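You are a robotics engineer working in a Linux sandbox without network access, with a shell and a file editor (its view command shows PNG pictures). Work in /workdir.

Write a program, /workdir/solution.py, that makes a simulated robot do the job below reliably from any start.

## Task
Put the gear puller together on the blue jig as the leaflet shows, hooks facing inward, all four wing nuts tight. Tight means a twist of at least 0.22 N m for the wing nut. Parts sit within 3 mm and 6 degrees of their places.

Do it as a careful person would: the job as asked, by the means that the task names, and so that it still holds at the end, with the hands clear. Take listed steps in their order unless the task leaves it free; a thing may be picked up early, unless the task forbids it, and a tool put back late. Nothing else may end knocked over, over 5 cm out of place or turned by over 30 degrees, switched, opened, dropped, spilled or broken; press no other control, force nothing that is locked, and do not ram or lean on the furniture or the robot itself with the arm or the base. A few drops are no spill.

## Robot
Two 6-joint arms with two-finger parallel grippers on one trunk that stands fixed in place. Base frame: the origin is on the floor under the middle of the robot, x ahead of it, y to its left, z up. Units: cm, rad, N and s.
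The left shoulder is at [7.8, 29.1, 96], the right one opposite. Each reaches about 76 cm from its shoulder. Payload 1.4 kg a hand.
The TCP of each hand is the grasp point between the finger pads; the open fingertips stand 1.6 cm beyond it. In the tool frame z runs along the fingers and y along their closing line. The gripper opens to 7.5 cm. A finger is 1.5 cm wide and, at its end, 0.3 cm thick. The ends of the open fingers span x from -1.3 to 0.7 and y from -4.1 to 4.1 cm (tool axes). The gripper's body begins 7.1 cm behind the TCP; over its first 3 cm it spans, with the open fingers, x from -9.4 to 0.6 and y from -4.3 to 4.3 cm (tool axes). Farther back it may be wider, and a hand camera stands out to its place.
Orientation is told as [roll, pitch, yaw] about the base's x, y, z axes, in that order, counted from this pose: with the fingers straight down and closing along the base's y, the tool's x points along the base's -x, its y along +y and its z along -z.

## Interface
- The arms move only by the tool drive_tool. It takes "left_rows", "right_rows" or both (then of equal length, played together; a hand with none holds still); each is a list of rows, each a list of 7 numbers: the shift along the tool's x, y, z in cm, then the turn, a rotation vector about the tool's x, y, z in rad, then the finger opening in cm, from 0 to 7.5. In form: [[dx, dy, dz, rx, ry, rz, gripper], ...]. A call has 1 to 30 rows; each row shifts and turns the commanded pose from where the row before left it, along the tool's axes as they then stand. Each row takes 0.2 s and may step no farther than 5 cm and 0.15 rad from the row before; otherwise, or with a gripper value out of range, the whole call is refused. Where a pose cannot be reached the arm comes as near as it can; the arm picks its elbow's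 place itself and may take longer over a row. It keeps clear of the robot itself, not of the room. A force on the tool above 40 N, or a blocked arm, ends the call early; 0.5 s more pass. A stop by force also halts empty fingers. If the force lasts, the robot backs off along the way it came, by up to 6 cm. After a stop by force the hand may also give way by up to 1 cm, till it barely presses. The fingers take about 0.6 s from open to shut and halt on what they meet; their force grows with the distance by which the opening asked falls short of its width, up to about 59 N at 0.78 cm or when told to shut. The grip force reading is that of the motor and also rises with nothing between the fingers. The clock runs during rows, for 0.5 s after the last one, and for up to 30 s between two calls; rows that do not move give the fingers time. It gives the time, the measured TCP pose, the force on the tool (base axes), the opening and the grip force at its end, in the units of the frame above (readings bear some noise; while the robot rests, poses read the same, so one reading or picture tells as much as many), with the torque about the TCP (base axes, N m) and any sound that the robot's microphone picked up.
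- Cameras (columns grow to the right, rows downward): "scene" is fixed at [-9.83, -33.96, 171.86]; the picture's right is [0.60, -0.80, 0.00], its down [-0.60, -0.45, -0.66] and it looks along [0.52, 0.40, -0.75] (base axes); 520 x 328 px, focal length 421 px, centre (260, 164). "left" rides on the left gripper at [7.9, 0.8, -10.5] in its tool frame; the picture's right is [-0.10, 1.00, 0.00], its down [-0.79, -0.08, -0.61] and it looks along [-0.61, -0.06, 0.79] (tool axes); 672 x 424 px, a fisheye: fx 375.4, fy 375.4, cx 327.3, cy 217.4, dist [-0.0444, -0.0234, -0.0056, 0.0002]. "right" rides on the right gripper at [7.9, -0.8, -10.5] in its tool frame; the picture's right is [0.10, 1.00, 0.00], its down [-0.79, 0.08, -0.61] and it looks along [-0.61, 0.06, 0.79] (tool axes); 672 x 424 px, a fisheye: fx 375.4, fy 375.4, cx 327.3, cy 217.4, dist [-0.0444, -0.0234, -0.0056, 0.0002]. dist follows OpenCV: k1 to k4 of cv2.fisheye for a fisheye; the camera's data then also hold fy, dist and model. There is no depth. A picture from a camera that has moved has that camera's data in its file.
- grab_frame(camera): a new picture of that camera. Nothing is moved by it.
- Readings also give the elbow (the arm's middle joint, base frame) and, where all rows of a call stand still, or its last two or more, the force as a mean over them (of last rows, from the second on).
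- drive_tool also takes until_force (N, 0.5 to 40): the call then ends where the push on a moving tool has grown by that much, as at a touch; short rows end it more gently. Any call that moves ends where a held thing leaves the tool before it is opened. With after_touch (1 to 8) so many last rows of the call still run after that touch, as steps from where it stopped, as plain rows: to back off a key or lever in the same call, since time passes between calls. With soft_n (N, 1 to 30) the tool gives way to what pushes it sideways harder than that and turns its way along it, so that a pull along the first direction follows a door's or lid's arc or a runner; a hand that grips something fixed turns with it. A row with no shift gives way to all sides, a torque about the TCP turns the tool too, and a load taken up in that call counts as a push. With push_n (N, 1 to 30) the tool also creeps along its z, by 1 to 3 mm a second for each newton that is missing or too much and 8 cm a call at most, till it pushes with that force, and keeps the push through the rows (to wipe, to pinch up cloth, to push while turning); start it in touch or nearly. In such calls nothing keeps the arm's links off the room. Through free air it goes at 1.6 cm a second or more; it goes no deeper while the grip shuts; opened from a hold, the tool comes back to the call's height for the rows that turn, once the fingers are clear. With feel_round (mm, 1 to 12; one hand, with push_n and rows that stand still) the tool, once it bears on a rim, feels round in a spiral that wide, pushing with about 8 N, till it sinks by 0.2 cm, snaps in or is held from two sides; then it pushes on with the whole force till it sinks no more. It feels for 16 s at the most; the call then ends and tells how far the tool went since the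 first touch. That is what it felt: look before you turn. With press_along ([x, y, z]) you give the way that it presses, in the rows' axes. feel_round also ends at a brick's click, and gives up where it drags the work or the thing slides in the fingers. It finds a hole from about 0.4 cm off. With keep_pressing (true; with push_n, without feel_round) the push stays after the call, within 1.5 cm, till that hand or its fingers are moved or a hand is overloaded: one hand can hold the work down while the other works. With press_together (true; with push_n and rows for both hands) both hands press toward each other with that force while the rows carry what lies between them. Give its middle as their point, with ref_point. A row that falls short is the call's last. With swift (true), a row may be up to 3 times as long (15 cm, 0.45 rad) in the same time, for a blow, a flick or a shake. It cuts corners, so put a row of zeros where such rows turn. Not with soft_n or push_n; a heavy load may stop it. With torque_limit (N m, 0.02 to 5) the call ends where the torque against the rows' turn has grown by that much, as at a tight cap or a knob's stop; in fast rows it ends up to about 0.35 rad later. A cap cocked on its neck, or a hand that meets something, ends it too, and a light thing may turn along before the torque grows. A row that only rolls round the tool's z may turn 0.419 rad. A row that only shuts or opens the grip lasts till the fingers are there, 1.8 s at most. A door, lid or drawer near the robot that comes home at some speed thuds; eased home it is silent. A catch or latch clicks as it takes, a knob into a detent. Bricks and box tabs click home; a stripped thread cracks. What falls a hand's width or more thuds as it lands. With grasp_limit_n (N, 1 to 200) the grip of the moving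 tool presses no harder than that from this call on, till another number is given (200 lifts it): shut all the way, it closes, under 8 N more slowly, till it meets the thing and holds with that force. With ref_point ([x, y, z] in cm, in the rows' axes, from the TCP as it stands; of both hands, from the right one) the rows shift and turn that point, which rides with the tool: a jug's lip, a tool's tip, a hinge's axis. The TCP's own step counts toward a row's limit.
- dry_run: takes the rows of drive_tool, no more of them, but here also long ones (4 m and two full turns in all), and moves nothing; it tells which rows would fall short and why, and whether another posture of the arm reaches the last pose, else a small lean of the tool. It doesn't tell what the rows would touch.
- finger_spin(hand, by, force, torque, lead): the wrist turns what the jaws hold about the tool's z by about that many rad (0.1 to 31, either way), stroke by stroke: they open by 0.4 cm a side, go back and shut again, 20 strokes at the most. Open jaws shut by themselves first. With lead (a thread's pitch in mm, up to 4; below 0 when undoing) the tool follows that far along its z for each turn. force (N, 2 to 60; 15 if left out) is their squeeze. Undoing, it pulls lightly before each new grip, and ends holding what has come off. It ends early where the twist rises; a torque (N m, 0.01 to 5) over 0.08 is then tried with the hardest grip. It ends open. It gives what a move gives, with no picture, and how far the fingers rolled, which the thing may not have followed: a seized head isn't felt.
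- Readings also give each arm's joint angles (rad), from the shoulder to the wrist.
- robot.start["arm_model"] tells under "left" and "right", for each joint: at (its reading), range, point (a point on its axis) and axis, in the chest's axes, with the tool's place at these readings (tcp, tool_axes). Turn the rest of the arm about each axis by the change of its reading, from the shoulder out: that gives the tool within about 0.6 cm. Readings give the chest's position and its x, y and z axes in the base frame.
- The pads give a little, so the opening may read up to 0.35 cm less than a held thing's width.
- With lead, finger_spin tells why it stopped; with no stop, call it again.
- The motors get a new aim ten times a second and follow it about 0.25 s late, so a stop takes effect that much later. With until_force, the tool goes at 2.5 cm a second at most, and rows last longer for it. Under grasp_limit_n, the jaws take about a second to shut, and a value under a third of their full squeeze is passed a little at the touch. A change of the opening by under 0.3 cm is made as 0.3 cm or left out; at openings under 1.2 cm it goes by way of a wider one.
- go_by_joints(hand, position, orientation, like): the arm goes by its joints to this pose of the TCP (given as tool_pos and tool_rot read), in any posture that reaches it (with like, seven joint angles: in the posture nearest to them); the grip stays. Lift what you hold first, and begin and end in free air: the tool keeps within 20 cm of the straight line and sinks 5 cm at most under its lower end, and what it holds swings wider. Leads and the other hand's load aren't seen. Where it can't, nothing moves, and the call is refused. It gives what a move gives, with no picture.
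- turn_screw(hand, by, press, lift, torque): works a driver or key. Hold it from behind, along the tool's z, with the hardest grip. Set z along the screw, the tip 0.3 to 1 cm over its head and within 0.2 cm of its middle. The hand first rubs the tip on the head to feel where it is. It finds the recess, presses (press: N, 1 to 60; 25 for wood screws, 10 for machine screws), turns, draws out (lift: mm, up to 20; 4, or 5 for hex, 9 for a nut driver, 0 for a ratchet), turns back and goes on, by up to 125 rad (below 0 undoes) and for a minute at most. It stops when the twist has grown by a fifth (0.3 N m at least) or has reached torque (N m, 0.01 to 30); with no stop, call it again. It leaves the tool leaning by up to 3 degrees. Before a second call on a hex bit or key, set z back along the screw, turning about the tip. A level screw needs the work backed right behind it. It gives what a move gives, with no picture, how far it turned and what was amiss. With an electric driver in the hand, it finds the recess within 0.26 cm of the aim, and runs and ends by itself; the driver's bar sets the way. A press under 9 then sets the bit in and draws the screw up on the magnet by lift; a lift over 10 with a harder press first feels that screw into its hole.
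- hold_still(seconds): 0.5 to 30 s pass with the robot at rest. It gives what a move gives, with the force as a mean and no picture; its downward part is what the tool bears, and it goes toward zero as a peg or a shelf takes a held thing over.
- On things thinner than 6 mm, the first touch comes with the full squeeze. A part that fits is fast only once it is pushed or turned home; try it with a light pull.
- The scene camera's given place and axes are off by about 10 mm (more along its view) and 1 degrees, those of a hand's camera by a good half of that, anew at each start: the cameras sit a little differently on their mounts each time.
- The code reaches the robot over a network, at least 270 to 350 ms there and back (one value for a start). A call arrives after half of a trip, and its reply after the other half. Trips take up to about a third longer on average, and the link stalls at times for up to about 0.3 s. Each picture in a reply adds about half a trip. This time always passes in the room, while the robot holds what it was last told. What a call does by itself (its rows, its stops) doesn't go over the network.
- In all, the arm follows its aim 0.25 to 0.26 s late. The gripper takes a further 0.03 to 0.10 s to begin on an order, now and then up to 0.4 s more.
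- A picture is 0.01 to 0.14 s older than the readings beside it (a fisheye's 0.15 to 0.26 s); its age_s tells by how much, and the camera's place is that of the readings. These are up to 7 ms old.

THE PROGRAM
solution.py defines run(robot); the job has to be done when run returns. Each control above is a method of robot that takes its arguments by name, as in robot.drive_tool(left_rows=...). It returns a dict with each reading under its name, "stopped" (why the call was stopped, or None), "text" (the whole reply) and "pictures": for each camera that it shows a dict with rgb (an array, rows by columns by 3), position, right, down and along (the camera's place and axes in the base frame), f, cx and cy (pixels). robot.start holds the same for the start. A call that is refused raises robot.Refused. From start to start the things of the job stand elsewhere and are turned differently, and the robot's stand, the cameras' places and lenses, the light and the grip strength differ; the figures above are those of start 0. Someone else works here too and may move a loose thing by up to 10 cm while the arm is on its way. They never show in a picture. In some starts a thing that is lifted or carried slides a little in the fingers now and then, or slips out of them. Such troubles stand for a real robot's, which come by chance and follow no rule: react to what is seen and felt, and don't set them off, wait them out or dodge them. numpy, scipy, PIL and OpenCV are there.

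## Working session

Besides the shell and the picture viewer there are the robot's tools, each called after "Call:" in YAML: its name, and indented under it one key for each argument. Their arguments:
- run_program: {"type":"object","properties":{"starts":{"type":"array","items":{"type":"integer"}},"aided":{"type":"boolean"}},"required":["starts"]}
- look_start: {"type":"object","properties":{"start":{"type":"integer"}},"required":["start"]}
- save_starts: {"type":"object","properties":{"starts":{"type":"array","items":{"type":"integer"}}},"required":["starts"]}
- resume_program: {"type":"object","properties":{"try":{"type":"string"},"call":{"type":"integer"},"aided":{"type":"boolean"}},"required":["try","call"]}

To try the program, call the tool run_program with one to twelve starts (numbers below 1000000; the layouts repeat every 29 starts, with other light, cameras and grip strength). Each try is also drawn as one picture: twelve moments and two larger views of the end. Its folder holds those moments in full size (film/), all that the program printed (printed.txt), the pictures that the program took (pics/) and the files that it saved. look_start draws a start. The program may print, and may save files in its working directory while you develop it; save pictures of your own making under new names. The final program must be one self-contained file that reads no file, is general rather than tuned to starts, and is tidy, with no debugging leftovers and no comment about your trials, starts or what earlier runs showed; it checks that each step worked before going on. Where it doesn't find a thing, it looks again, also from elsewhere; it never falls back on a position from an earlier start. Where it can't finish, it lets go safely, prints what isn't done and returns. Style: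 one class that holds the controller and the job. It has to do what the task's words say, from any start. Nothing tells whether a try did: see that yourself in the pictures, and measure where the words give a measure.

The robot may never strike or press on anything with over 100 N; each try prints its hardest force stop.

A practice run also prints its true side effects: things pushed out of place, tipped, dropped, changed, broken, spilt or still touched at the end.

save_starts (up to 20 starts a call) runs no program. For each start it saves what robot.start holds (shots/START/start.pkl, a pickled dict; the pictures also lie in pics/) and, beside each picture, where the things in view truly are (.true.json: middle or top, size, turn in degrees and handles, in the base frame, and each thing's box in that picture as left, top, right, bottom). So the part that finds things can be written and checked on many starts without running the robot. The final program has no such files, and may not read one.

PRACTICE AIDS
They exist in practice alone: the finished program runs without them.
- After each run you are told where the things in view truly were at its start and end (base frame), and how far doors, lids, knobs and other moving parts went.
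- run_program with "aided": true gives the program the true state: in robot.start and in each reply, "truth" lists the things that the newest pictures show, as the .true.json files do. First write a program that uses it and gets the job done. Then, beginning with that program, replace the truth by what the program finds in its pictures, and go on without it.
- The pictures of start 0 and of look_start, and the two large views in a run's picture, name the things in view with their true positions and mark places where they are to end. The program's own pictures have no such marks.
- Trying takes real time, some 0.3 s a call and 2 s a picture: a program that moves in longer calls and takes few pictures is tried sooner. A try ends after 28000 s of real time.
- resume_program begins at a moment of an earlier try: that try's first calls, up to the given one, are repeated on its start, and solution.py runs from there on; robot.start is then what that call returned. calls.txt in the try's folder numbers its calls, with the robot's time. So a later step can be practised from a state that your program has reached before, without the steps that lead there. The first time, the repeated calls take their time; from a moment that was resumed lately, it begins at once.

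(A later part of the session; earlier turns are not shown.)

Call:
run_program:
  starts: [167,168,158,148,153,164,172,149,170,155,145,147]
  aided: false

```text
start 167: the program ran to its end; ended at 2136 s after 1013 calls; force stops 0; side effects: none; picture: runs/040_start167/film.png
truly, at the start (base frame, cm): puller yoke middle [54.1, 40.1, 76.6], turned 84.0 degrees; puller jaw middle [28.5, 31.0, 75.5], turned 177.0 degrees; puller jaw middle [51.4, 6.0, 75.6], turned 75.0 degrees; link bolt middle [54.3, -2.1, 76.0], turned 137.0 degrees; puller link middle [48.4, -28.3, 75.9], turned 0.0 degrees; brass washer middle [32.8, -28.3, 75.8], turned -90.0 degrees; link bolt middle [45.3, -22.7, 76.0], turned -177.0 degrees; puller link middle [48.4, -34.1, 75.9], turned 0.0 degrees; brass washer middle [32.8, -34.1, 75.8], turned -90.0 degrees; link bolt middle [25.3, -21.8, 76.0], turned 66.0 degrees; puller link middle [48.4, -39.9, 75.9], turned 0.0 degrees; brass washer middle [32.8, -39.9, 75.8], turned -90.0 degrees; link bolt middle [29.2, -51.9, 76.0], turned 13.0 degrees; puller link middle [48.4, -45.7, 75.9], turned 0.0 degrees; brass washer middle [32.8, -45.7, 75.8], turned -90.0 degrees; wing nut middle [22.2, -44.9, 75.1], turned 51.0 degrees
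truly, at the end (base frame, cm): puller yoke middle [42.0, -2.0, 77.4], turned 0.0 degrees; puller jaw middle [34.8, -9.8, 77.4], turned -180.0 degrees; puller jaw middle [49.1, -9.7, 77.4], turned -1.0 degrees; link bolt middle [49.8, -4.9, 77.6], turned 115.0 degrees; puller link middle [47.9, -2.0, 76.5], turned -57.0 degrees; brass washer middle [49.8, -4.9, 78.6], turned 122.0 degrees; link bolt middle [46.0, 1.0, 77.6], turned -125.0 degrees; puller link middle [36.0, -2.0, 76.5], turned 57.0 degrees; brass washer middle [46.0, 1.0, 78.6], turned -90.0 degrees; link bolt middle [38.0, 1.0, 77.6], turned -5.0 degrees; puller link middle [47.9, -1.9, 78.2], turned -57.0 degrees; brass washer middle [38.0, 1.0, 78.6], turned 30.0 degrees; link bolt middle [34.2, -4.9, 77.6], turned 115.0 degrees; puller link middle [36.1, -1.9, 78.2], turned 57.0 degrees; brass washer middle [34.2, -4.9, 78.6], turned 43.0 degrees; wing nut middle [49.8, -4.9, 79.8], turned 129.0 degrees

start 168: the program ran to its end; ended at 2327 s after 1101 calls; force stops 0; side effects: none; picture: runs/040_start168/film.png
truly, at the start (base frame, cm): puller yoke middle [53.9, 63.0, 76.6], turned 139.0 degrees; puller jaw middle [27.7, 52.3, 75.5], turned -179.0 degrees; puller jaw middle [25.8, 33.2, 75.1], turned 23.0 degrees; link bolt middle [37.6, 18.0, 77.0], turned -143.0 degrees; puller link middle [48.4, -3.3, 75.9], turned 0.0 degrees; brass washer middle [32.8, -3.3, 75.8], turned -90.0 degrees; link bolt middle [23.8, 17.6, 76.0], turned -6.0 degrees; puller link middle [48.4, -9.1, 75.9], turned 0.0 degrees; brass washer middle [32.8, -9.1, 75.8], turned -90.0 degrees; link bolt middle [26.8, 9.4, 76.0], turned 134.0 degrees; puller link middle [48.4, -14.9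, 75.9], turned 0.0 degrees; brass washer middle [32.8, -14.9, 75.8], turned -90.0 degrees; link bolt middle [24.4, -30.0, 76.0], turned -113.0 degrees; puller link middle [48.4, -20.7, 75.9], turned 0.0 degrees; brass washer middle [32.8, -20.7, 75.8], turned -90.0 degrees; wing nut middle [20.1, -20.8, 75.1], turned -115.0 degrees
truly, at the end (base frame, cm): puller yoke middle [41.9, 23.0, 77.4], turned -1.0 degrees; puller jaw middle [34.7, 15.3, 77.4], turned 179.0 degrees; puller jaw middle [49.2, 15.2, 77.4], turned -1.0 degrees; link bolt middle [49.8, 20.1, 77.6], turned -125.0 degrees; puller link middle [47.9, 23.0, 76.5], turned -58.0 degrees; brass washer middle [49.8, 20.1, 78.6], turned -14.0 degrees; link bolt middle [46.0, 26.0, 77.6], turned -5.0 degrees; puller link middle [36.1, 23.0, 76.5], turned 57.0 degrees; brass washer middle [46.0, 25.9, 78.6], turned 3.0 degrees; link bolt middle [38.0, 26.0, 77.6], turned 175.0 degrees; puller link middle [47.9, 23.0, 78.2], turned -57.0 degrees; brass washer middle [38.0, 26.0, 78.6], turned -33.0 degrees; link bolt middle [34.2, 20.1, 77.6], turned -125.0 degrees; puller link middle [36.1, 23.0, 78.2], turned 58.0 degrees; brass washer middle [34.2, 20.1, 78.6], turned -123.0 degrees; wing nut middle [34.2, 20.1, 79.8], turned -53.0 degrees

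start 158: the program ran to its end; ended at 3514 s after 1553 calls; force stops 0; side effects: none; picture: runs/040_start158/film.png
truly, at the start (base frame, cm): puller yoke middle [40.5, 11.9, 76.7], turned -54.0 degrees; puller jaw middle [31.3, 35.7, 75.5], turned 177.0 degrees; puller jaw middle [38.6, 35.3, 75.5], turned -3.0 degrees; link bolt middle [39.0, -47.5, 74.7], turned 4.0 degrees; puller link middle [48.4, -23.3, 75.9], turned 0.0 degrees; brass washer middle [32.8, -23.3, 75.8], turned -90.0 degrees; link bolt middle [32.4, -49.7, 76.0], turned 177.0 degrees; puller link middle [48.4, -29.1, 75.9], turned 0.0 degrees; brass washer middle [32.8, -29.1, 75.8], turned -90.0 degrees; link bolt middle [40.9, -50.2, 76.0], turned -165.0 degrees; puller link middle [48.4, -34.9, 75.9], turned 0.0 degrees; brass washer middle [32.8, -34.9, 75.8], turned -90.0 degrees; link bolt middle [35.7, -55.2, 76.0], turned -6.0 degrees; puller link middle [48.4, -40.7, 75.9], turned 0.0 degrees; brass washer middle [32.8, -40.7, 75.8], turned -90.0 degrees; wing nut middle [23.0, -10.3, 75.1], turned 39.0 degrees
truly, at the end (base frame, cm): puller yoke middle [42.0, 3.0, 77.4], turned -1.0 degrees; puller jaw middle [34.8, -4.8, 77.4], turned 180.0 degrees; puller jaw middle [49.1, -4.7, 77.4], turned -1.0 degrees; link bolt middle [34.2, 0.1, 77.6], turned 175.0 degrees; puller link middle [36.1, 3.0, 76.5], turned 57.0 degrees; brass washer middle [49.8, 0.1, 78.6], turned 33.0 degrees; link bolt middle [46.0, 6.0, 77.6], turned 176.0 degrees; puller link middle [47.9, 3.0, 76.5], turned 122.0 degrees; brass washer middle [38.0, 6.0, 78.6], turned -136.0 degrees; link bolt middle [49.8, 0.1, 77.6], turned -124.0 degrees; puller link middle [36.1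, 3.1, 78.2], turned 57.0 degrees; brass washer middle [34.1, 0.1, 78.6], turned 30.0 degrees; link bolt middle [38.0, 6.0, 77.6], turned 55.0 degrees; puller link middle [47.9, 3.1, 78.2], turned 123.0 degrees; brass washer middle [46.0, 6.0, 78.6], turned -147.0 degrees; wing nut middle [46.0, 6.0, 79.8], turned 132.0 degrees

start 148: the program ran to its end; ended at 2842 s after 1414 calls; force stops 0; side effects: none; picture: runs/040_start148/film.png
truly, at the start (base frame, cm): puller yoke middle [55.5, 47.8, 75.7], turned 96.0 degrees; puller jaw middle [29.9, 34.6, 75.5], turned 178.0 degrees; puller jaw middle [37.2, 34.3, 75.5], turned -2.0 degrees; link bolt middle [25.3, -34.4, 76.0], turned 16.0 degrees; puller link middle [57.1, -19.8, 75.9], turned -3.0 degrees; brass washer middle [41.5, -18.9, 75.8], turned -93.0 degrees; link bolt middle [61.6, -11.2, 76.0], turned -57.0 degrees; puller link middle [56.8, -25.6, 75.9], turned -3.0 degrees; brass washer middle [41.2, -24.7, 75.8], turned -93.0 degrees; link bolt middle [48.7, 7.2, 77.0], turned 98.0 degrees; puller link middle [56.5, -31.4, 75.9], turned -3.0 degrees; brass washer middle [40.9, -30.5, 75.8], turned -93.0 degrees; link bolt middle [67.5, -33.7, 76.0], turned 150.0 degrees; puller link middle [56.1, -37.2, 75.9], turned -3.0 degrees; brass washer middle [40.6, -36.3, 75.8], turned -93.0 degrees; wing nut middle [28.2, -27.5, 75.1], turned 111.0 degrees
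truly, at the end (base frame, cm): puller yoke middle [47.0, 8.0, 77.4], turned 0.0 degrees; puller jaw middle [39.8, 0.2, 77.4], turned 180.0 degrees; puller jaw middle [54.2, 0.3, 77.4], turned 0.0 degrees; link bolt middle [43.0, 11.0, 77.6], turned 175.0 degrees; puller link middle [41.1, 8.0, 76.5], turned 57.0 degrees; brass washer middle [54.8, 5.1, 78.6], turned -82.0 degrees; link bolt middle [51.0, 11.0, 77.6], turned -5.0 degrees; puller link middle [52.9, 8.0, 76.5], turned 123.0 degrees; brass washer middle [39.2, 5.1, 78.6], turned -163.0 degrees; link bolt middle [54.8, 5.1, 77.6], turned 116.0 degrees; puller link middle [52.9, 8.0, 78.2], turned 123.0 degrees; brass washer middle [51.0, 11.0, 78.6], turned -74.0 degrees; link bolt middle [39.2, 5.1, 77.6], turned 175.0 degrees; puller link middle [41.1, 8.1, 78.2], turned 57.0 degrees; brass washer middle [43.0, 11.0, 78.6], turned 44.0 degrees; wing nut middle [51.0, 11.0, 79.8], turned -81.0 degrees

start 153: the program ran to its end; ended at 2251 s after 1251 calls; force stops 0; side effects: none; picture: runs/040_start153/film.png
truly, at the start (base frame, cm): puller yoke middle [54.9, 29.6, 76.7], turned 95.0 degrees; puller jaw middle [46.3, 48.5, 75.5], turned -179.0 degrees; puller jaw middle [75.2, 44.0, 75.3], turned 98.0 degrees; link bolt middle [54.7, 14.8, 77.0], turned -121.0 degrees; puller link middle [65.3, -7.0, 75.9], turned 0.0 degrees; brass washer middle [49.7, -7.1, 75.8], turned -90.0 degrees; link bolt middle [38.8, 11.5, 76.0], turned -177.0 degrees; puller link middle [65.3, -12.8, 75.9], turned 0.0 degrees; brass washer middle [49.7, -12.9, 75.8], turned -90.0 degrees; link bolt middle [63.0, -34.9, 76.0], turned 89.0 degrees; puller link middle [65.4, -18.6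, 75.9], turned 0.0 degrees; brass washer middle [49.8, -18.7, 75.8], turned -90.0 degrees; link bolt middle [44.2, -1.0, 74.7], turned 114.0 degrees; puller link middle [65.4, -24.4, 75.9], turned 0.0 degrees; brass washer middle [49.8, -24.5, 75.8], turned -90.0 degrees; wing nut middle [40.0, 7.2, 75.1], turned -176.0 degrees
truly, at the end (base frame, cm): puller yoke middle [56.9, 17.9, 77.4], turned 0.0 degrees; puller jaw middle [46.4, 48.8, 75.5], turned -179.0 degrees; puller jaw middle [38.8, 22.4, 74.6], turned -1.0 degrees; link bolt middle [64.8, 15.1, 77.6], turned -120.0 degrees; puller link middle [65.3, -7.0, 75.9], turned 0.0 degrees; brass washer middle [49.7, -7.1, 75.8], turned -90.0 degrees; link bolt middle [61.0, 21.0, 77.6], turned 180.0 degrees; puller link middle [51.0, 18.0, 76.5], turned 57.0 degrees; brass washer middle [49.7, -12.9, 75.8], turned -90.0 degrees; link bolt middle [53.0, 21.0, 77.6], turned 120.0 degrees; puller link middle [65.4, -18.6, 75.9], turned 0.0 degrees; brass washer middle [49.8, -18.7, 75.8], turned -90.0 degrees; link bolt middle [49.2, 15.1, 77.6], turned 60.0 degrees; puller link middle [62.8, 18.0, 76.5], turned -57.0 degrees; brass washer middle [49.8, -24.5, 75.8], turned -90.0 degrees; wing nut middle [40.0, 7.2, 75.1], turned -176.0 degrees
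Not finished, because a jaw could not be put in its place. Still to be fitted: jaw, jaw, link, link, washer, washer, washer, washer, nut, nut, nut, nut.

start 164: the program ran to its end; ended at 2324 s after 1092 calls; force stops 0; side effects: none; picture: runs/040_start164/film.png
truly, at the start (base frame, cm): puller yoke middle [28.4, 40.9, 76.1], turned -59.0 degrees; puller jaw middle [30.2, 66.2, 75.5], turned 173.0 degrees; puller jaw middle [54.2, 52.9, 75.5], turned 176.0 degrees; link bolt middle [23.6, 17.5, 76.0], turned -20.0 degrees; puller link middle [48.4, 6.7, 75.9], turned 0.0 degrees; brass washer middle [32.8, 6.7, 75.8], turned -90.0 degrees; link bolt middle [58.7, 37.8, 76.0], turned 108.0 degrees; puller link middle [48.4, 0.9, 75.9], turned 0.0 degrees; brass washer middle [32.8, 0.9, 75.8], turned -90.0 degrees; link bolt middle [29.2, -20.2, 76.0], turned 79.0 degrees; puller link middle [48.4, -4.9, 75.9], turned 0.0 degrees; brass washer middle [32.8, -4.9, 75.8], turned -90.0 degrees; link bolt middle [59.5, -8.6, 76.0], turned 56.0 degrees; puller link middle [48.4, -10.7, 75.9], turned 0.0 degrees; brass washer middle [32.8, -10.7, 75.8], turned -90.0 degrees; wing nut middle [26.8, -16.9, 74.7], turned -172.0 degrees
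truly, at the end (base frame, cm): puller yoke middle [41.9, 33.0, 77.4], turned -1.0 degrees; puller jaw middle [34.8, 25.2, 77.4], turned 180.0 degrees; puller jaw middle [49.2, 25.3, 77.4], turned -1.0 degrees; link bolt middle [46.0, 36.0, 77.6], turned -5.0 degrees; puller link middle [48.0, 33.1, 76.5], turned -57.0 degrees; brass washer middle [49.8, 30.1, 78.6], turned 0.0 degrees; link bolt middle [49.8, 30.1, 77.6], turned -5.0 degrees; puller link middle [36.1, 33.0, 76.5], turned 57.0 degrees; brass washer middle [46.0, 36.0, 78.6], turned 14.0 degrees; link bolt middle [38.0, 36.0, 77.6], turned 115.0 degrees; puller link middle [47.9, 33.0, 78.2], turned -57.0 degrees; brass washer middle [38.0, 36.0, 78.6], turned 14.0 degrees; link bolt middle [34.2, 30.1, 77.6], turned 55.0 degrees; puller link middle [36.1, 33.0, 78.2], turned 57.0 degrees; brass washer middle [34.2, 30.1, 78.6], turned -3.0 degrees; wing nut middle [34.2, 30.1, 79.8], turned -65.0 degrees

start 172: the program ran to its end; ended at 2390 s after 1124 calls; force stops 0; side effects: none; picture: runs/040_start172/film.png
truly, at the start (base frame, cm): puller yoke middle [64.0, 46.7, 76.6], turned 85.0 degrees; puller jaw middle [37.9, 45.9, 75.5], turned -174.0 degrees; puller jaw middle [27.5, 34.2, 74.6], turned -3.0 degrees; link bolt middle [30.3, 18.0, 76.0], turned -170.0 degrees; puller link middle [58.2, -8.3, 75.9], turned 1.0 degrees; brass washer middle [42.6, -8.6, 75.8], turned -89.0 degrees; link bolt middle [52.8, 13.6, 77.0], turned 114.0 degrees; puller link middle [58.3, -14.1, 75.9], turned 1.0 degrees; brass washer middle [42.7, -14.4, 75.8], turned -89.0 degrees; link bolt middle [49.2, -2.0, 76.0], turned -28.0 degrees; puller link middle [58.4,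 -19.9, 75.9], turned 1.0 degrees; brass washer middle [42.8, -20.1, 75.8], turned -89.0 degrees; link bolt middle [63.9, 16.5, 76.0], turned 96.0 degrees; puller link middle [58.5, -25.7, 75.9], turned 1.0 degrees; brass washer middle [42.9, -25.9, 75.8], turned -89.0 degrees; wing nut middle [31.8, 4.0, 75.1], turned -5.0 degrees
truly, at the end (base frame, cm): puller yoke middle [46.9, 18.0, 77.4], turned 0.0 degrees; puller jaw middle [39.7, 10.2, 77.4], turned 180.0 degrees; puller jaw middle [54.2, 10.2, 77.4], turned 0.0 degrees; link bolt middle [43.0, 21.0, 77.6], turned 175.0 degrees; puller link middle [41.1, 18.0, 76.5], turned 57.0 degrees; brass washer middle [54.8, 15.1, 78.6], turned 16.0 degrees; link bolt middle [54.8, 15.1, 77.6], turned 116.0 degrees; puller link middle [53.0, 18.1, 76.5], turned 123.0 degrees; brass washer middle [51.0, 21.0, 78.6], turned -56.0 degrees; link bolt middle [39.2, 15.1, 77.6], turned -5.0 degrees; puller link middle [52.9, 18.0, 78.2], turned 124.0 degrees; brass washer middle [43.0, 21.0, 78.6], turned -61.0 degrees; link bolt middle [51.0, 21.0, 77.6], turned 115.0 degrees; puller link middle [41.1, 18.0, 78.2], turned 58.0 degrees; brass washer middle [39.2, 15.0, 78.6], turned -121.0 degrees; wing nut middle [54.8, 15.1, 79.8], turned 114.0 degrees

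start 149: the program ran to its end; ended at 2495 s after 1206 calls; force stops 0; side effects: none; picture: runs/040_start149/film.png
truly, at the start (base frame, cm): puller yoke middle [58.6, 60.7, 76.6], turned -161.0 degrees; puller jaw middle [36.3, 60.2, 75.5], turned -172.0 degrees; puller jaw middle [47.2, 32.7, 75.6], turned -48.0 degrees; link bolt middle [33.4, 12.5, 74.7], turned 95.0 degrees; puller link middle [53.4, 1.7, 75.9], turned 0.0 degrees; brass washer middle [37.8, 1.7, 75.8], turned -90.0 degrees; puller link middle [53.4, -4.1, 75.9], turned 0.0 degrees; brass washer middle [37.8, -4.1, 75.8], turned -90.0 degrees; link bolt middle [27.1, 16.0, 76.0], turned -36.0 degrees; puller link middle [53.4, -9.9, 75.9], turned 0.0 degrees; brass washer middle [37.8, -9.9, 75.8], turned -90.0 degrees; link bolt middle [64.7, -22.6, 76.0], turned -176.0 degrees; puller link middle [53.4, -15.7, 75.9], turned 0.0 degrees; brass washer middle [37.8, -15.7, 75.8], turned -90.0 degrees; wing nut middle [56.5, -28.3, 75.1], turned -74.0 degrees; wing nut middle [32.6, -11.2, 76.0], turned 171.0 degrees
truly, at the end (base frame, cm): puller yoke middle [46.9, 28.0, 77.4], turned 0.0 degrees; puller jaw middle [39.7, 20.2, 77.4], turned 179.0 degrees; puller jaw middle [54.1, 20.2, 77.4], turned -1.0 degrees; link bolt middle [39.2, 25.1, 77.6], turned -5.0 degrees; puller link middle [52.9, 28.0, 76.5], turned -57.0 degrees; brass washer middle [54.8, 25.1, 78.6], turned 29.0 degrees; link bolt middle [43.0, 31.0, 77.6], turned -5.0 degrees; puller link middle [41.0, 28.1, 76.5], turned 57.0 degrees; brass washer middle [51.0, 31.0, 78.6], turned 2.0 degrees; link bolt middle [54.8, 25.1, 77.6], turned 55.0 degrees; puller link middle [52.9, 28.1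, 78.2], turned -57.0 degrees; brass washer middle [43.0, 31.0, 78.6], turned -16.0 degrees; link bolt middle [51.0, 31.0, 77.6], turned -125.0 degrees; puller link middle [41.1, 28.0, 78.2], turned -123.0 degrees; brass washer middle [39.2, 25.1, 78.6], turned 45.0 degrees; wing nut middle [39.2, 25.1, 79.8], turned 115.0 degrees

start 170: the program ran to its end; ended at 3035 s after 1569 calls; force stops 0; side effects: none; picture: runs/040_start170/film.png
truly, at the start (base frame, cm): puller yoke middle [66.5, 35.3, 76.6], turned 170.0 degrees; puller jaw middle [44.1, 24.2, 75.5], turned -180.0 degrees; puller jaw middle [60.0, 0.6, 75.6], turned 4.0 degrees; link bolt middle [60.4, -57.3, 74.7], turned -93.0 degrees; puller link middle [58.4, -33.3, 75.9], turned 0.0 degrees; brass washer middle [42.8, -33.3, 75.8], turned -90.0 degrees; link bolt middle [32.6, -22.0, 76.0], turned -98.0 degrees; puller link middle [58.4, -39.1, 75.9], turned 0.0 degrees; brass washer middle [42.8, -39.1, 75.8], turned -90.0 degrees; link bolt middle [34.0, -59.2, 76.0], turned -148.0 degrees; puller link middle [58.4, -44.9, 75.9], turned 0.0 degrees; brass washer middle [42.8, -44.9, 75.8], turned -90.0 degrees; link bolt middle [49.5, -14.3, 77.0], turned -88.0 degrees; puller link middle [58.4, -50.7, 75.9], turned 0.0 degrees; brass washer middle [42.8, -50.7, 75.8], turned -90.0 degrees; wing nut middle [37.1, -7.8, 75.1], turned 0.0 degrees
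truly, at the end (base frame, cm): puller yoke middle [52.0, -7.0, 77.4], turned 0.0 degrees; puller jaw middle [44.8, -14.7, 77.4], turned -180.0 degrees; puller jaw middle [59.2, -14.8, 77.4], turned 0.0 degrees; link bolt middle [44.2, -9.9, 77.6], turned -125.0 degrees; puller link middle [46.1, -7.0, 76.5], turned 57.0 degrees; brass washer middle [48.0, -4.0, 78.6], turned 17.0 degrees; link bolt middle [56.0, -4.0, 77.6], turned -5.0 degrees; puller link middle [57.9, -7.0, 78.2], turned 123.0 degrees; brass washer middle [44.2, -9.8, 78.6], turned 28.0 degrees; link bolt middle [48.0, -4.0, 77.6], turned -65.0 degrees; puller link middle [57.9, -7.0, 76.5], turned 123.0 degrees; brass washer middle [56.1, -4.0, 78.6], turned 32.0 degrees; link bolt middle [59.8, -9.9, 77.6], turned -65.0 degrees; puller link middle [46.1, -6.9, 78.2], turned 56.0 degrees; brass washer middle [59.8, -9.9, 78.6], turned 14.0 degrees; wing nut middle [59.8, -9.9, 79.8], turned 102.0 degrees

start 155: the program ran to its end; ended at 2774 s after 1336 calls; force stops 0; side effects: none; picture: runs/040_start155/film.png
truly, at the start (base frame, cm): puller yoke middle [55.2, 27.3, 76.8], turned -102.0 degrees; puller jaw middle [37.5, 23.8, 75.5], turned -175.0 degrees; puller jaw middle [48.9, 7.7, 74.6], turned 88.0 degrees; link bolt middle [68.8, -9.0, 76.0], turned 112.0 degrees; puller link middle [55.9, -36.1, 75.9], turned -3.0 degrees; brass washer middle [40.3, -35.4, 75.8], turned -93.0 degrees; link bolt middle [34.3, -21.3, 76.0], turned -8.0 degrees; puller link middle [55.6, -41.9, 75.9], turned -3.0 degrees; brass washer middle [40.0, -41.2, 75.8], turned -93.0 degrees; link bolt middle [43.2, -28.5, 76.0], turned 50.0 degrees; puller link middle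 [55.3, -47.7, 75.9], turned -3.0 degrees; brass washer middle [39.7, -47.0, 75.8], turned -93.0 degrees; link bolt middle [49.5, -14.6, 77.0], turned -67.0 degrees; puller link middle [55.0, -53.5, 75.9], turned -3.0 degrees; brass washer middle [39.5, -52.8, 75.8], turned -93.0 degrees; wing nut middle [65.9, -24.4, 75.1], turned -74.0 degrees
truly, at the end (base frame, cm): puller yoke middle [51.9, -7.0, 77.4], turned -1.0 degrees; puller jaw middle [44.8, -14.8, 77.4], turned 179.0 degrees; puller jaw middle [59.1, -14.8, 77.4], turned -1.0 degrees; link bolt middle [44.2, -9.9, 77.6], turned 175.0 degrees; puller link middle [57.9, -7.0, 76.5], turned 122.0 degrees; brass washer middle [56.0, -4.1, 78.6], turned 22.0 degrees; link bolt middle [48.0, -4.0, 77.6], turned 55.0 degrees; puller link middle [46.0, -7.0, 76.5], turned 57.0 degrees; brass washer middle [48.0, -4.0, 78.6], turned 31.0 degrees; link bolt middle [56.0, -4.0, 77.6], turned 115.0 degrees; puller link middle [57.9, -7.0, 78.2], turned 123.0 degrees; brass washer middle [44.2, -9.9, 78.6], turned 30.0 degrees; link bolt middle [59.8, -9.9, 77.6], turned -65.0 degrees; puller link middle [46.1, -7.0, 78.2], turned 56.0 degrees; brass washer middle [59.8, -9.9, 78.6], turned 14.0 degrees; wing nut middle [44.2, -9.9, 79.8], turned 20.0 degrees

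start 145: the program ran to its end; ended at 2410 s after 1137 calls; force stops 0; side effects: none; picture: runs/040_start145/film.png
truly, at the start (base frame, cm): puller yoke middle [57.0, 56.4, 76.6], turned -27.0 degrees; puller jaw middle [37.2, 49.9, 75.5], turned 175.0 degrees; puller jaw middle [25.2, 32.3, 74.6], turned 3.0 degrees; link bolt middle [32.0, 11.3, 76.0], turned 89.0 degrees; puller link middle [53.4, -8.3, 75.9], turned 0.0 degrees; brass washer middle [37.8, -8.3, 75.8], turned -90.0 degrees; link bolt middle [46.2, -2.3, 76.0], turned 155.0 degrees; puller link middle [53.4, -14.1, 75.9], turned 0.0 degrees; brass washer middle [37.8, -14.1, 75.8], turned -90.0 degrees; link bolt middle [66.5, -22.9, 76.0], turned 145.0 degrees; puller link middle [53.4, -19.9, 75.9], turned 0.0 degrees; brass washer middle [37.8, -19.9, 75.8], turned -90.0 degrees; link bolt middle [62.7, -2.7, 76.0], turned -11.0 degrees; puller link middle [53.4, -25.7, 75.9], turned 0.0 degrees; brass washer middle [37.8, -25.7, 75.8], turned -90.0 degrees; wing nut middle [33.5, 27.0, 75.1], turned 146.0 degrees
truly, at the end (base frame, cm): puller yoke middle [47.0, 18.0, 77.4], turned 1.0 degrees; puller jaw middle [39.8, 10.3, 77.4], turned -180.0 degrees; puller jaw middle [54.2, 10.2, 77.4], turned 0.0 degrees; link bolt middle [51.0, 21.0, 77.6], turned 115.0 degrees; puller link middle [52.9, 18.0, 76.5], turned -58.0 degrees; brass washer middle [54.8, 15.1, 78.6], turned -16.0 degrees; link bolt middle [54.8, 15.1, 77.6], turned 176.0 degrees; puller link middle [41.1, 18.1, 78.2], turned 58.0 degrees; brass washer middle [51.0, 21.0, 78.6], turned -31.0 degrees; link bolt middle [39.2, 15.1, 77.6], turned 175.0 degrees; brass washer middle [43.0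, 21.0, 78.6], turned -57.0 degrees; link bolt middle [43.0, 21.0, 77.6], turned -5.0 degrees; puller link middle [52.9, 18.0, 78.2], turned 123.0 degrees; brass washer middle [39.2, 15.1, 78.6], turned -122.0 degrees; wing nut middle [54.8, 15.1, 79.8], turned -97.0 degrees; wing nut middle [51.0, 21.0, 79.8], turned -76.0 degrees

start 147: the program ran to its end; ended at 2643 s after 1334 calls; force stops 0; side effects: none; picture: runs/040_start147/film.png
truly, at the start (base frame, cm): puller yoke middle [57.9, 43.5, 76.2], turned 153.0 degrees; puller jaw middle [34.5, 28.9, 75.5], turned -179.0 degrees; puller jaw middle [42.9, -2.7, 75.6], turned 59.0 degrees; link bolt middle [53.8, -53.3, 76.0], turned -16.0 degrees; puller link middle [53.4, -28.3, 75.9], turned 0.0 degrees; brass washer middle [37.8, -28.3, 75.8], turned -90.0 degrees; link bolt middle [42.4, -23.2, 76.0], turned -111.0 degrees; puller link middle [53.4, -34.1, 75.9], turned 0.0 degrees; brass washer middle [37.8, -34.1, 75.8], turned -90.0 degrees; link bolt middle [27.8, -17.9, 76.0], turned 179.0 degrees; puller link middle [53.4, -39.9, 75.9], turned 0.0 degrees; brass washer middle [37.8, -39.9, 75.8], turned -90.0 degrees; link bolt middle [62.3, -11.4, 76.0], turned -20.0 degrees; puller link middle [53.4, -45.7, 75.9], turned 0.0 degrees; brass washer middle [37.8, -45.7, 75.8], turned -90.0 degrees; wing nut middle [27.5, -12.3, 75.1], turned 124.0 degrees
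truly, at the end (base frame, cm): puller yoke middle [46.9, -2.0, 77.4], turned -1.0 degrees; puller jaw middle [39.8, -9.8, 77.4], turned -180.0 degrees; puller jaw middle [54.2, -9.7, 77.4], turned 0.0 degrees; link bolt middle [39.2, -4.9, 77.6], turned 55.0 degrees; puller link middle [52.9, -1.9, 76.5], turned 122.0 degrees; brass washer middle [54.8, -4.9, 78.6], turned -162.0 degrees; puller link middle [41.1, -2.0, 76.5], turned 57.0 degrees; link bolt middle [43.0, 1.0, 77.6], turned 115.0 degrees; puller link middle [52.9, -2.0, 78.2], turned 123.0 degrees; brass washer middle [43.0, 1.0, 78.6], turned 46.0 degrees; link bolt middle [54.8, -4.9, 77.6], turned -5.0 degrees; puller link middle [41.1, -1.9, 78.2], turned 57.0 degrees; brass washer middle [39.2, -4.9, 78.6], turned 29.0 degrees; wing nut middle [43.0, 1.0, 79.8], turned -82.0 degrees; wing nut middle [54.8, -4.9, 79.8], turned -49.0 degrees; wing nut middle [39.2, -4.9, 79.8], turned 34.0 degrees
```

```bash
cd /workdir; ls runs | tail -15; grep -v -E 'identify|review| jig |slot' runs/040_start153/log.txt | tail -120 | cut -c1-220
```

```text
037_start138
038_start138
039_start138
040_start145
040_start147
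040_start148
040_start149
040_start153
040_start155
040_start158
040_start164
040_start167
040_start168
040_start170
040_start172
881 refit jaw 0.78 [  1.3   0.7   0.9 | -0.1   0.1   0.0]
886 reach [  1.3   0.2   1.3 |  0.1  -0.6   0.1]
887 shut 1.75 1.76 58.30
889 held jaw 0.84 [ -0.4   0.4  -0.6 | -0.6  -2.1   0.1] 1.76
897 refit jaw 0.81 [ -0.2  -2.3   2.6 | -0.4   0.0   0.1]
897 === move jaw jaw left False 43.17 [38.9, 15.6, 74.6] 5.00 1.75 1656.20
900 refit jaw 0.81 [  0.8   1.1   1.6 | -0.4   0.1   0.1]
906 reach [  1.7  -0.5   2.0 |  0.2  -0.6   0.4]
907 shut 1.75 1.76 59.10
909 held jaw 0.80 [ -0.5   2.1  -1.2 | -0.3  -2.0   0.2] 1.76
917 refit jaw 0.79 [ -0.8  -1.6   1.7 | -0.4   0.1  -0.0]
917 === move jaw jaw left False 43.18 [38.9, 17.9, 74.6] 5.00 1.75 1688.20
920 refit jaw 0.81 [  0.8   0.1   1.8 | -0.3   0.1  -0.1]
923 reach [  1.3  -1.3   3.0 |  0.3   0.1  -0.2]
924 shut 1.75 1.76 59.40
926 held jaw 0.83 [ -0.3   2.0  -1.3 | -0.4  -1.8  -0.1] 1.76
934 refit jaw 0.80 [  0.1  -1.5   2.9 | -0.3   0.0  -0.5]
934 === move jaw jaw left False 43.83 [38.9, 17.9, 74.9] 24.67 1.75 1715.40
937 refit jaw 0.80 [  0.3   1.9  -2.3 |  0.1   0.2   0.2]
940 reach [ -0.8  -0.7   0.8 | -0.1  -0.1   0.2]
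941 shut 1.75 1.76 58.80
943 held jaw 0.80 [ -0.4   0.8   0.3 |  0.4   0.0  -0.1] 1.76
953 refit jaw 0.79 [ -0.0   3.3   1.0 | -0.1  -0.1  -0.2]
953 === move jaw jaw left False 43.60 [51.1, 65.8, 74.6] 25.00 1.75 1749.00
956 refit jaw 0.81 [ -0.5  -2.8   2.0 |  0.0  -0.0   0.1]
964 reach [ -0.5   0.1   2.5 |  0.9  -0.4  -0.5]
965 shut 1.75 1.76 58.80
967 held jaw 0.87 [ -0.8  -1.3  -0.2 |  0.3   1.4   0.2] 1.76
977 refit jaw 0.86 [  0.2   1.5  -0.6 |  0.3   0.4   0.1]
977 === move jaw jaw left False 43.59 [38.9, 17.7, 74.6] 5.00 1.75 1786.70
980 refit jaw 0.79 [  0.6  -1.9  -0.5 |  0.1   0.2  -0.2]
984 reach [  1.2  -1.2   0.8 |  0.7  -0.4  -0.4]
985 shut 1.75 1.76 58.70
987 held jaw 0.83 [ -0.2  -0.8   0.7 | -0.6  -1.5  -0.3] 1.76
997 refit jaw 0.80 [ -1.3  -3.1   1.7 | -0.3   0.1   0.1]
997 === move jaw jaw left False 43.17 [39.0, 15.6, 74.6] 5.00 1.75 1818.60
1000 refit jaw 0.78 [  1.2   0.5   1.4 | -0.4   0.2  -0.1]
1003 reach [  0.0  -1.4   2.8 |  0.6   0.3   0.2]
1004 shut 1.75 1.76 59.00
1006 held jaw 0.80 [ -0.2   2.4  -1.1 | -0.4  -1.8  -0.1] 1.76
1013 refit jaw 0.80 [  0.0  -1.9   2.1 | -0.5   0.2  -0.5]
1013 === move jaw jaw left False 43.18 [38.8, 18.1, 74.6] 5.00 1.75 1844.60
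1016 refit jaw 0.82 [  0.7   1.5   0.4 | -0.2   0.4   0.1]
1020 reach [  0.9  -0.9   1.0 |  0.2  -0.1   0.1]
1021 shut 1.75 1.76 58.70
1023 held jaw 0.82 [ -0.3   0.7  -0.4 | -0.4  -1.8  -0.0] 1.76
1030 refit jaw 0.81 [ -1.0  -1.5   0.4 | -0.0   0.2   0.3]
1030 === move jaw jaw left False 43.18 [38.9, 18.0, 74.6] 5.00 1.75 1872.10
1033 refit jaw 0.81 [  1.3  -1.6   2.9 | -0.4  -0.1  -0.6]
1038 reach [  0.7  -2.0   2.6 |  0.3   0.0  -0.2]
1039 shut 1.75 1.76 59.50
1041 held jaw 0.79 [ -0.3   2.2  -2.1 | -0.2  -2.1  -0.2] 1.76
1050 refit jaw 0.83 [ -0.5  -1.1   2.2 | -0.6   0.1  -0.2]
1050 === move jaw jaw left False 43.18 [39.0, 18.0, 74.6] 5.00 1.75 1903.90
1053 refit jaw 0.80 [  1.0   0.2   1.4 | -0.3   0.2  -0.0]
1058 reach [  1.7  -1.1   2.2 |  0.8   0.1   0.2]
1059 shut 1.75 1.76 59.00
1061 held jaw 0.80 [ -0.4   1.8  -1.3 | -0.2  -1.9   0.1] 1.76
1069 refit jaw 0.84 [ -1.0  -1.2   1.9 | -0.5   0.2  -0.0]
1069 === move jaw jaw left False 43.18 [39.0, 17.7, 74.6] 5.00 1.75 1934.90
1072 refit jaw 0.79 [  0.4  -1.3   2.1 | -0.4   0.1   0.1]
1077 reach [  1.3  -1.9   1.8 |  0.9  -0.0  -0.0]
1078 shut 1.75 1.76 58.80
1080 held jaw 0.77 [ -0.4   1.6  -1.5 | -0.8  -1.5  -0.1] 1.76
1087 refit jaw 0.80 [ -0.6  -1.9   1.4 | -0.3   0.2   0.0]
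1087 === move jaw jaw left False 43.18 [38.9, 17.9, 74.6] 5.00 1.75 1964.10
1090 refit jaw 0.82 [  1.4   1.3   1.7 | -0.3   0.1  -0.3]
1094 reach [  0.9  -1.6   2.5 |  0.6   0.1   0.2]
1095 shut 1.75 1.76 58.80
1097 held jaw 0.77 [ -0.4   1.8  -0.6 | -0.4  -2.0  -0.1] 1.76
1107 refit jaw 0.79 [ -0.4   0.0   1.7 | -0.5   0.1  -0.1]
1107 === move jaw jaw left False 43.18 [38.8, 17.6, 74.6] 5.00 1.75 1995.80
1110 refit jaw 0.80 [ -0.4  -1.5   0.8 | -0.3   0.4   0.5]
1113 reach [  2.9  -1.0   2.0 | -0.1  -0.1  -0.5]
1114 shut 1.75 1.76 59.10
1116 held jaw 0.84 [ -0.1   1.6  -0.5 | -0.3  -1.5  -0.3] 1.76
1123 refit jaw 0.81 [ -0.4  -1.9   1.8 | -0.4   0.1  -0.2]
1123 === move jaw jaw left False 43.22 [39.0, 18.0, 74.6] 5.00 1.75 2022.70
1126 refit jaw 0.81 [  1.5   1.9   0.3 |  0.0   0.3  -0.0]
1131 reach [  2.5  -0.8   1.7 |  0.2  -0.2  -0.2]
1132 shut 1.75 1.76 58.70
1134 held jaw 0.85 [ -0.1  -0.0  -0.1 | -0.3  -1.9  -0.2] 1.76
1141 refit jaw 0.81 [ -0.6  -2.4   2.2 | -0.3  -0.0   0.1]
1141 === move jaw jaw left False 43.18 [38.7, 27.0, 74.6] 5.00 1.75 2055.90
1144 refit jaw 0.78 [  1.7   3.4   1.6 |  0.5  -0.1   0.2]
1147 reach [  2.8  -1.0   2.5 |  0.5   0.2  -0.2]
1148 shut 1.75 1.76 58.40
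1150 held jaw 0.75 [  0.3   0.1  -0.5 | -0.1   0.7  -0.1] 1.76
1157 refit jaw 0.81 [  0.1  -0.7   1.9 |  0.5  -0.1  -0.4]
1157 === move jaw jaw left False 43.18 [38.8, 27.3, 74.6] 5.00 1.75 2086.20
1160 refit jaw 0.75 [ -0.4   1.5   1.6 |  0.5  -0.2   0.3]
1164 reach [ -0.0  -1.4   2.4 |  0.5   0.3  -0.8]
1165 shut 1.75 1.76 59.00
1167 held jaw 0.76 [  0.9  -0.3  -0.3 | -0.0   1.1  -0.8] 1.76
1174 refit jaw 0.79 [ -0.0   0.0   1.5 |  0.4  -0.2   0.1]
1174 === move jaw jaw left False 43.18 [38.8, 27.3, 74.6] 5.00 1.75 2113.60
1177 refit jaw 0.75 [ -0.6   0.9   0.5 |  0.2  -0.1   0.3]
1181 reach [  0.5  -0.3   1.9 |  0.2  -0.6   0.6]
1182 shut 1.75 1.76 58.60
1184 held jaw 0.76 [  0.0   1.0   0.6 |  0.2   0.9   0.2] 1.76
1191 refit jaw 0.75 [  0.1  -0.8   1.6 |  0.4  -0.2  -0.4]
1191 === move jaw jaw left False 43.22 [38.7, 27.3, 74.6] 5.00 1.75 2141.10
1194 refit jaw 0.81 [ -1.5  -0.5   1.5 | -0.3   0.0   0.1]
1197 reach [  1.8   2.7   2.9 | -0.7   0.1   0.3]
1198 shut 1.75 1.76 58.70
1200 held jaw 0.82 [ -0.5  -0.3  -0.9 | -0.3  -1.5  -0.1] 1.76
1208 refit jaw 0.79 [ -0.8  -2.3   1.7 | -0.5   0.1  -0.0]
1208 === move jaw jaw left False 43.18 [38.8, 18.1, 74.6] 5.00 1.75 2176.80
1211 refit jaw 0.80 [  1.6   0.4   1.2 | -0.5   0.1  -0.2]
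1218 reach [  2.0  -2.7   2.8 |  1.3   0.8   0.5]
1219 shut 1.75 1.76 59.20
1221 held jaw 0.75 [ -0.6   0.8  -1.0 | -0.4  -1.0   0.2] 1.76
1228 refit jaw 0.81 [ -1.4  -3.2   1.9 | -0.5   0.1   0.4]
1228 === move jaw jaw left False 43.22 [38.8, 18.1, 74.6] 5.00 1.75 2208.60
1231 refit jaw 0.78 [  1.5   2.6   0.1 | -0.3   0.3  -0.1]
1235 reach [  2.8  -0.9   1.5 |  0.4   0.3  -0.2]
1236 shut 1.75 1.76 59.30
1238 held jaw 0.84 [ -0.2  -0.5  -0.1 | -0.1  -1.8  -0.1] 1.76
1248 refit jaw 0.81 [ -0.3  -1.9   1.2 | -0.4   0.0  -0.1]
END 2251.1 cpu 233.369239113 real 38.0
```

```bash
cd /workdir; for d in runs/040_*; do echo "=== $d"; grep -E '!!' $d/log.txt | cut -c1-180; tail -1 $d/log.txt | cut -c1-150; done; wc -l src/*
```

```text
=== runs/040_start145
!! 291 drive_tool stopped in row 7 (right hand): the held thing left the tool; the commanded pose is now the measured one []
292 !! trouble a link slipped
!! 747 drive_tool stopped in row 3 (left hand): the torque grew by the amount asked; the commanded pose is now the measured one []
END 2410.0 cpu 110.709938433 real 54.8
=== runs/040_start147
!! 620 drive_tool stopped in row 7 (right hand): the held thing left the tool; the commanded pose is now the measured one []
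621 !! trouble a nut slipped
!! 833 drive_tool stopped in row 3 (right hand): the torque grew by the amount asked; the commanded pose is now the measured one []
1026 !! trouble a nut was missed
!! 1051 drive_tool stopped in row 10 (right hand): the torque grew by the amount asked; the commanded pose is now the measured one []
!! 1327 drive_tool stopped in row 8 (left hand): the torque grew by the amount asked; the commanded pose is now the measured one []
END 2642.5 cpu 112.827851251 real 60.8
=== runs/040_start148
!! 231 drive_tool stopped in row 3 (right hand): the held thing left the tool; the commanded pose is now the measured one []
232 !! trouble a link slipped
330 !! trouble a jaw sits wrongly in the fingers
564 !! trouble a washer would not go into its place
692 !! trouble a washer was missed
!! 995 drive_tool stopped in row 4 (left hand): the torque grew by the amount asked; the commanded pose is now the measured one []
!! 1263 drive_tool stopped in row 24 (left hand): the torque grew by the amount asked; the commanded pose is now the measured one []
END 2841.3 cpu 159.252945514 real 67.0
=== runs/040_start149
!! 297 drive_tool stopped in row 13 (right hand): the arm was blocked; the commanded pose is now the measured one []
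298 !! trouble the arm was stopped
606 !! trouble a washer is not on its seat
!! 829 drive_tool stopped in row 10 (left hand): the torque grew by the amount asked; the commanded pose is now the measured one []
END 2495.2 cpu 155.649961028 real 59.4
=== runs/040_start153
393 !! trouble a jaw was missed
425 !! trouble a jaw was missed
475 !! trouble a jaw is not on its seat
494 !! trouble a jaw was missed
517 !! trouble a jaw sits wrongly in the fingers
541 !! trouble a jaw was missed
549 !! trouble no jaw is at hand
595 !! trouble a jaw was missed
603 !! trouble no jaw is at hand
647 !! trouble a jaw was missed
655 !! trouble no jaw is at hand
703 !! trouble a jaw was missed
725 !! trouble a jaw was missed
733 !! trouble no jaw is at hand
END 2251.1 cpu 233.369239113 real 38.0
=== runs/040_start155
448 !! trouble a jaw is not where it was
469 !! trouble a jaw sits wrongly in the fingers
!! 863 drive_tool stopped in row 13 (right hand): the torque grew by the amount asked; the commanded pose is now the measured one []
!! 1077 drive_tool stopped in row 5 (right hand): the torque grew by the amount asked; the commanded pose is now the measured one []
1089 !! trouble a nut is not where it was
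END 2773.4 cpu 262.037924614 real 59.9
=== runs/040_start158
310 !! trouble a link is not where it was
!! 331 drive_tool stopped in row 6 (left hand): the held thing left the tool; the commanded pose is now the measured one []
332 !! trouble a link slipped
!! 515 drive_tool stopped in row 7 (right hand): the held thing left the tool; the commanded pose is now the measured one []
516 !! trouble a link slipped
524 !! trouble no way was found to bring a link to its place
530 !! trouble no way was found to bring a link to its place
536 !! trouble no way was found to bring a link to its place
594 !! trouble no way was found to bring a link to its place
600 !! trouble no way was found to bring a link to its place
606 !! trouble no way was found to bring a link to its place
664 !! trouble no way was found to bring a link to its place
670 !! trouble no way was found to bring a link to its place
676 !! trouble no way was found to bring a link to its place
742 !! trouble a link was missed
!! 1122 drive_tool stopped in row 26 (left hand): the torque grew by the amount asked; the commanded pose is now the measured one []
1134 !! trouble no way was found to bring a nut to its place
1146 !! trouble no way was found to bring a nut to its place
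1161 !! trouble the fingers did not get round a nut
1164 !! trouble no way was found to bring a nut to its place
1389 !! trouble no way was found to bring a nut to its place
1403 !! trouble no way was found to bring a nut to its place
END 3513.8 cpu 425.887997643 real 74.6
=== runs/040_start164
207 !! trouble the fingers did not get round a bolt
804 !! trouble a nut sits wrongly in the fingers
!! 938 drive_tool stopped in row 7 (left hand): the torque grew by the amount asked; the commanded pose is now the measured one []
END 2323.7 cpu 117.866975524 real 54.7
=== runs/040_start167
308 !! trouble a jaw is not on its seat
!! 760 drive_tool stopped in row 19 (right hand): the torque grew by the amount asked; the commanded pose is now the measured one []
!! 872 drive_tool stopped in row 29 (right hand): the torque grew by the amount asked; the commanded pose is now the measured one []
END 2136.0 cpu 117.655237931 real 50.4
=== runs/040_start168
231 !! trouble a bolt sits wrongly in the fingers
!! 1091 drive_tool stopped in row 30 (left hand): the torque grew by the amount asked; the commanded pose is now the measured one []
END 2327.0 cpu 181.904141269 real 52.6
=== runs/040_start170
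!! 225 drive_tool stopped in row 7 (right hand): the held thing left the tool; the commanded pose is now the measured one []
226 !! trouble a bolt slipped
439 !! trouble a jaw sits wrongly in the fingers
462 !! trouble a jaw sits wrongly in the fingers
484 !! trouble a jaw sits wrongly in the fingers
511 !! trouble a jaw sits wrongly in the fingers
544 !! trouble a jaw is not on its seat
569 !! trouble a jaw sits wrongly in the fingers
592 !! trouble a jaw sits wrongly in the fingers
613 !! trouble a jaw sits wrongly in the fingers
634 !! trouble a jaw sits wrongly in the fingers
877 !! trouble a washer is not on its seat
!! 1099 drive_tool stopped in row 12 (right hand): the torque grew by the amount asked; the commanded pose is now the measured one []
!! 1304 drive_tool stopped in row 10 (right hand): the torque grew by the amount asked; the commanded pose is now the measured one []
!! 1560 drive_tool stopped in row 8 (right hand): the torque grew by the amount asked; the commanded pose is now the measured one []
END 3035.0 cpu 174.88768174 real 65.4
=== runs/040_start172
!! 241 drive_tool stopped in row 6 (left hand): the held thing left the tool; the commanded pose is now the measured one []
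242 !! trouble a link slipped
!! 1117 drive_tool stopped in row 26 (left hand): the torque grew by the amount asked; the commanded pose is now the measured one []
END 2389.9 cpu 136.905666883 real 57.8
   427 src/a_geom.py
   221 src/b_shapes.py
   128 src/c_arm.py
   250 src/d_ctl.py
   115 src/e_cal.py
   206 src/e_see.py
    80 src/e_sur.py
   166 src/f_plan.py
    90 src/g_job.py
   242 src/h_place.py
   140 src/i_nut.py
   114 src/j_main.py
     4 src/z_run.py
  2183 total
```

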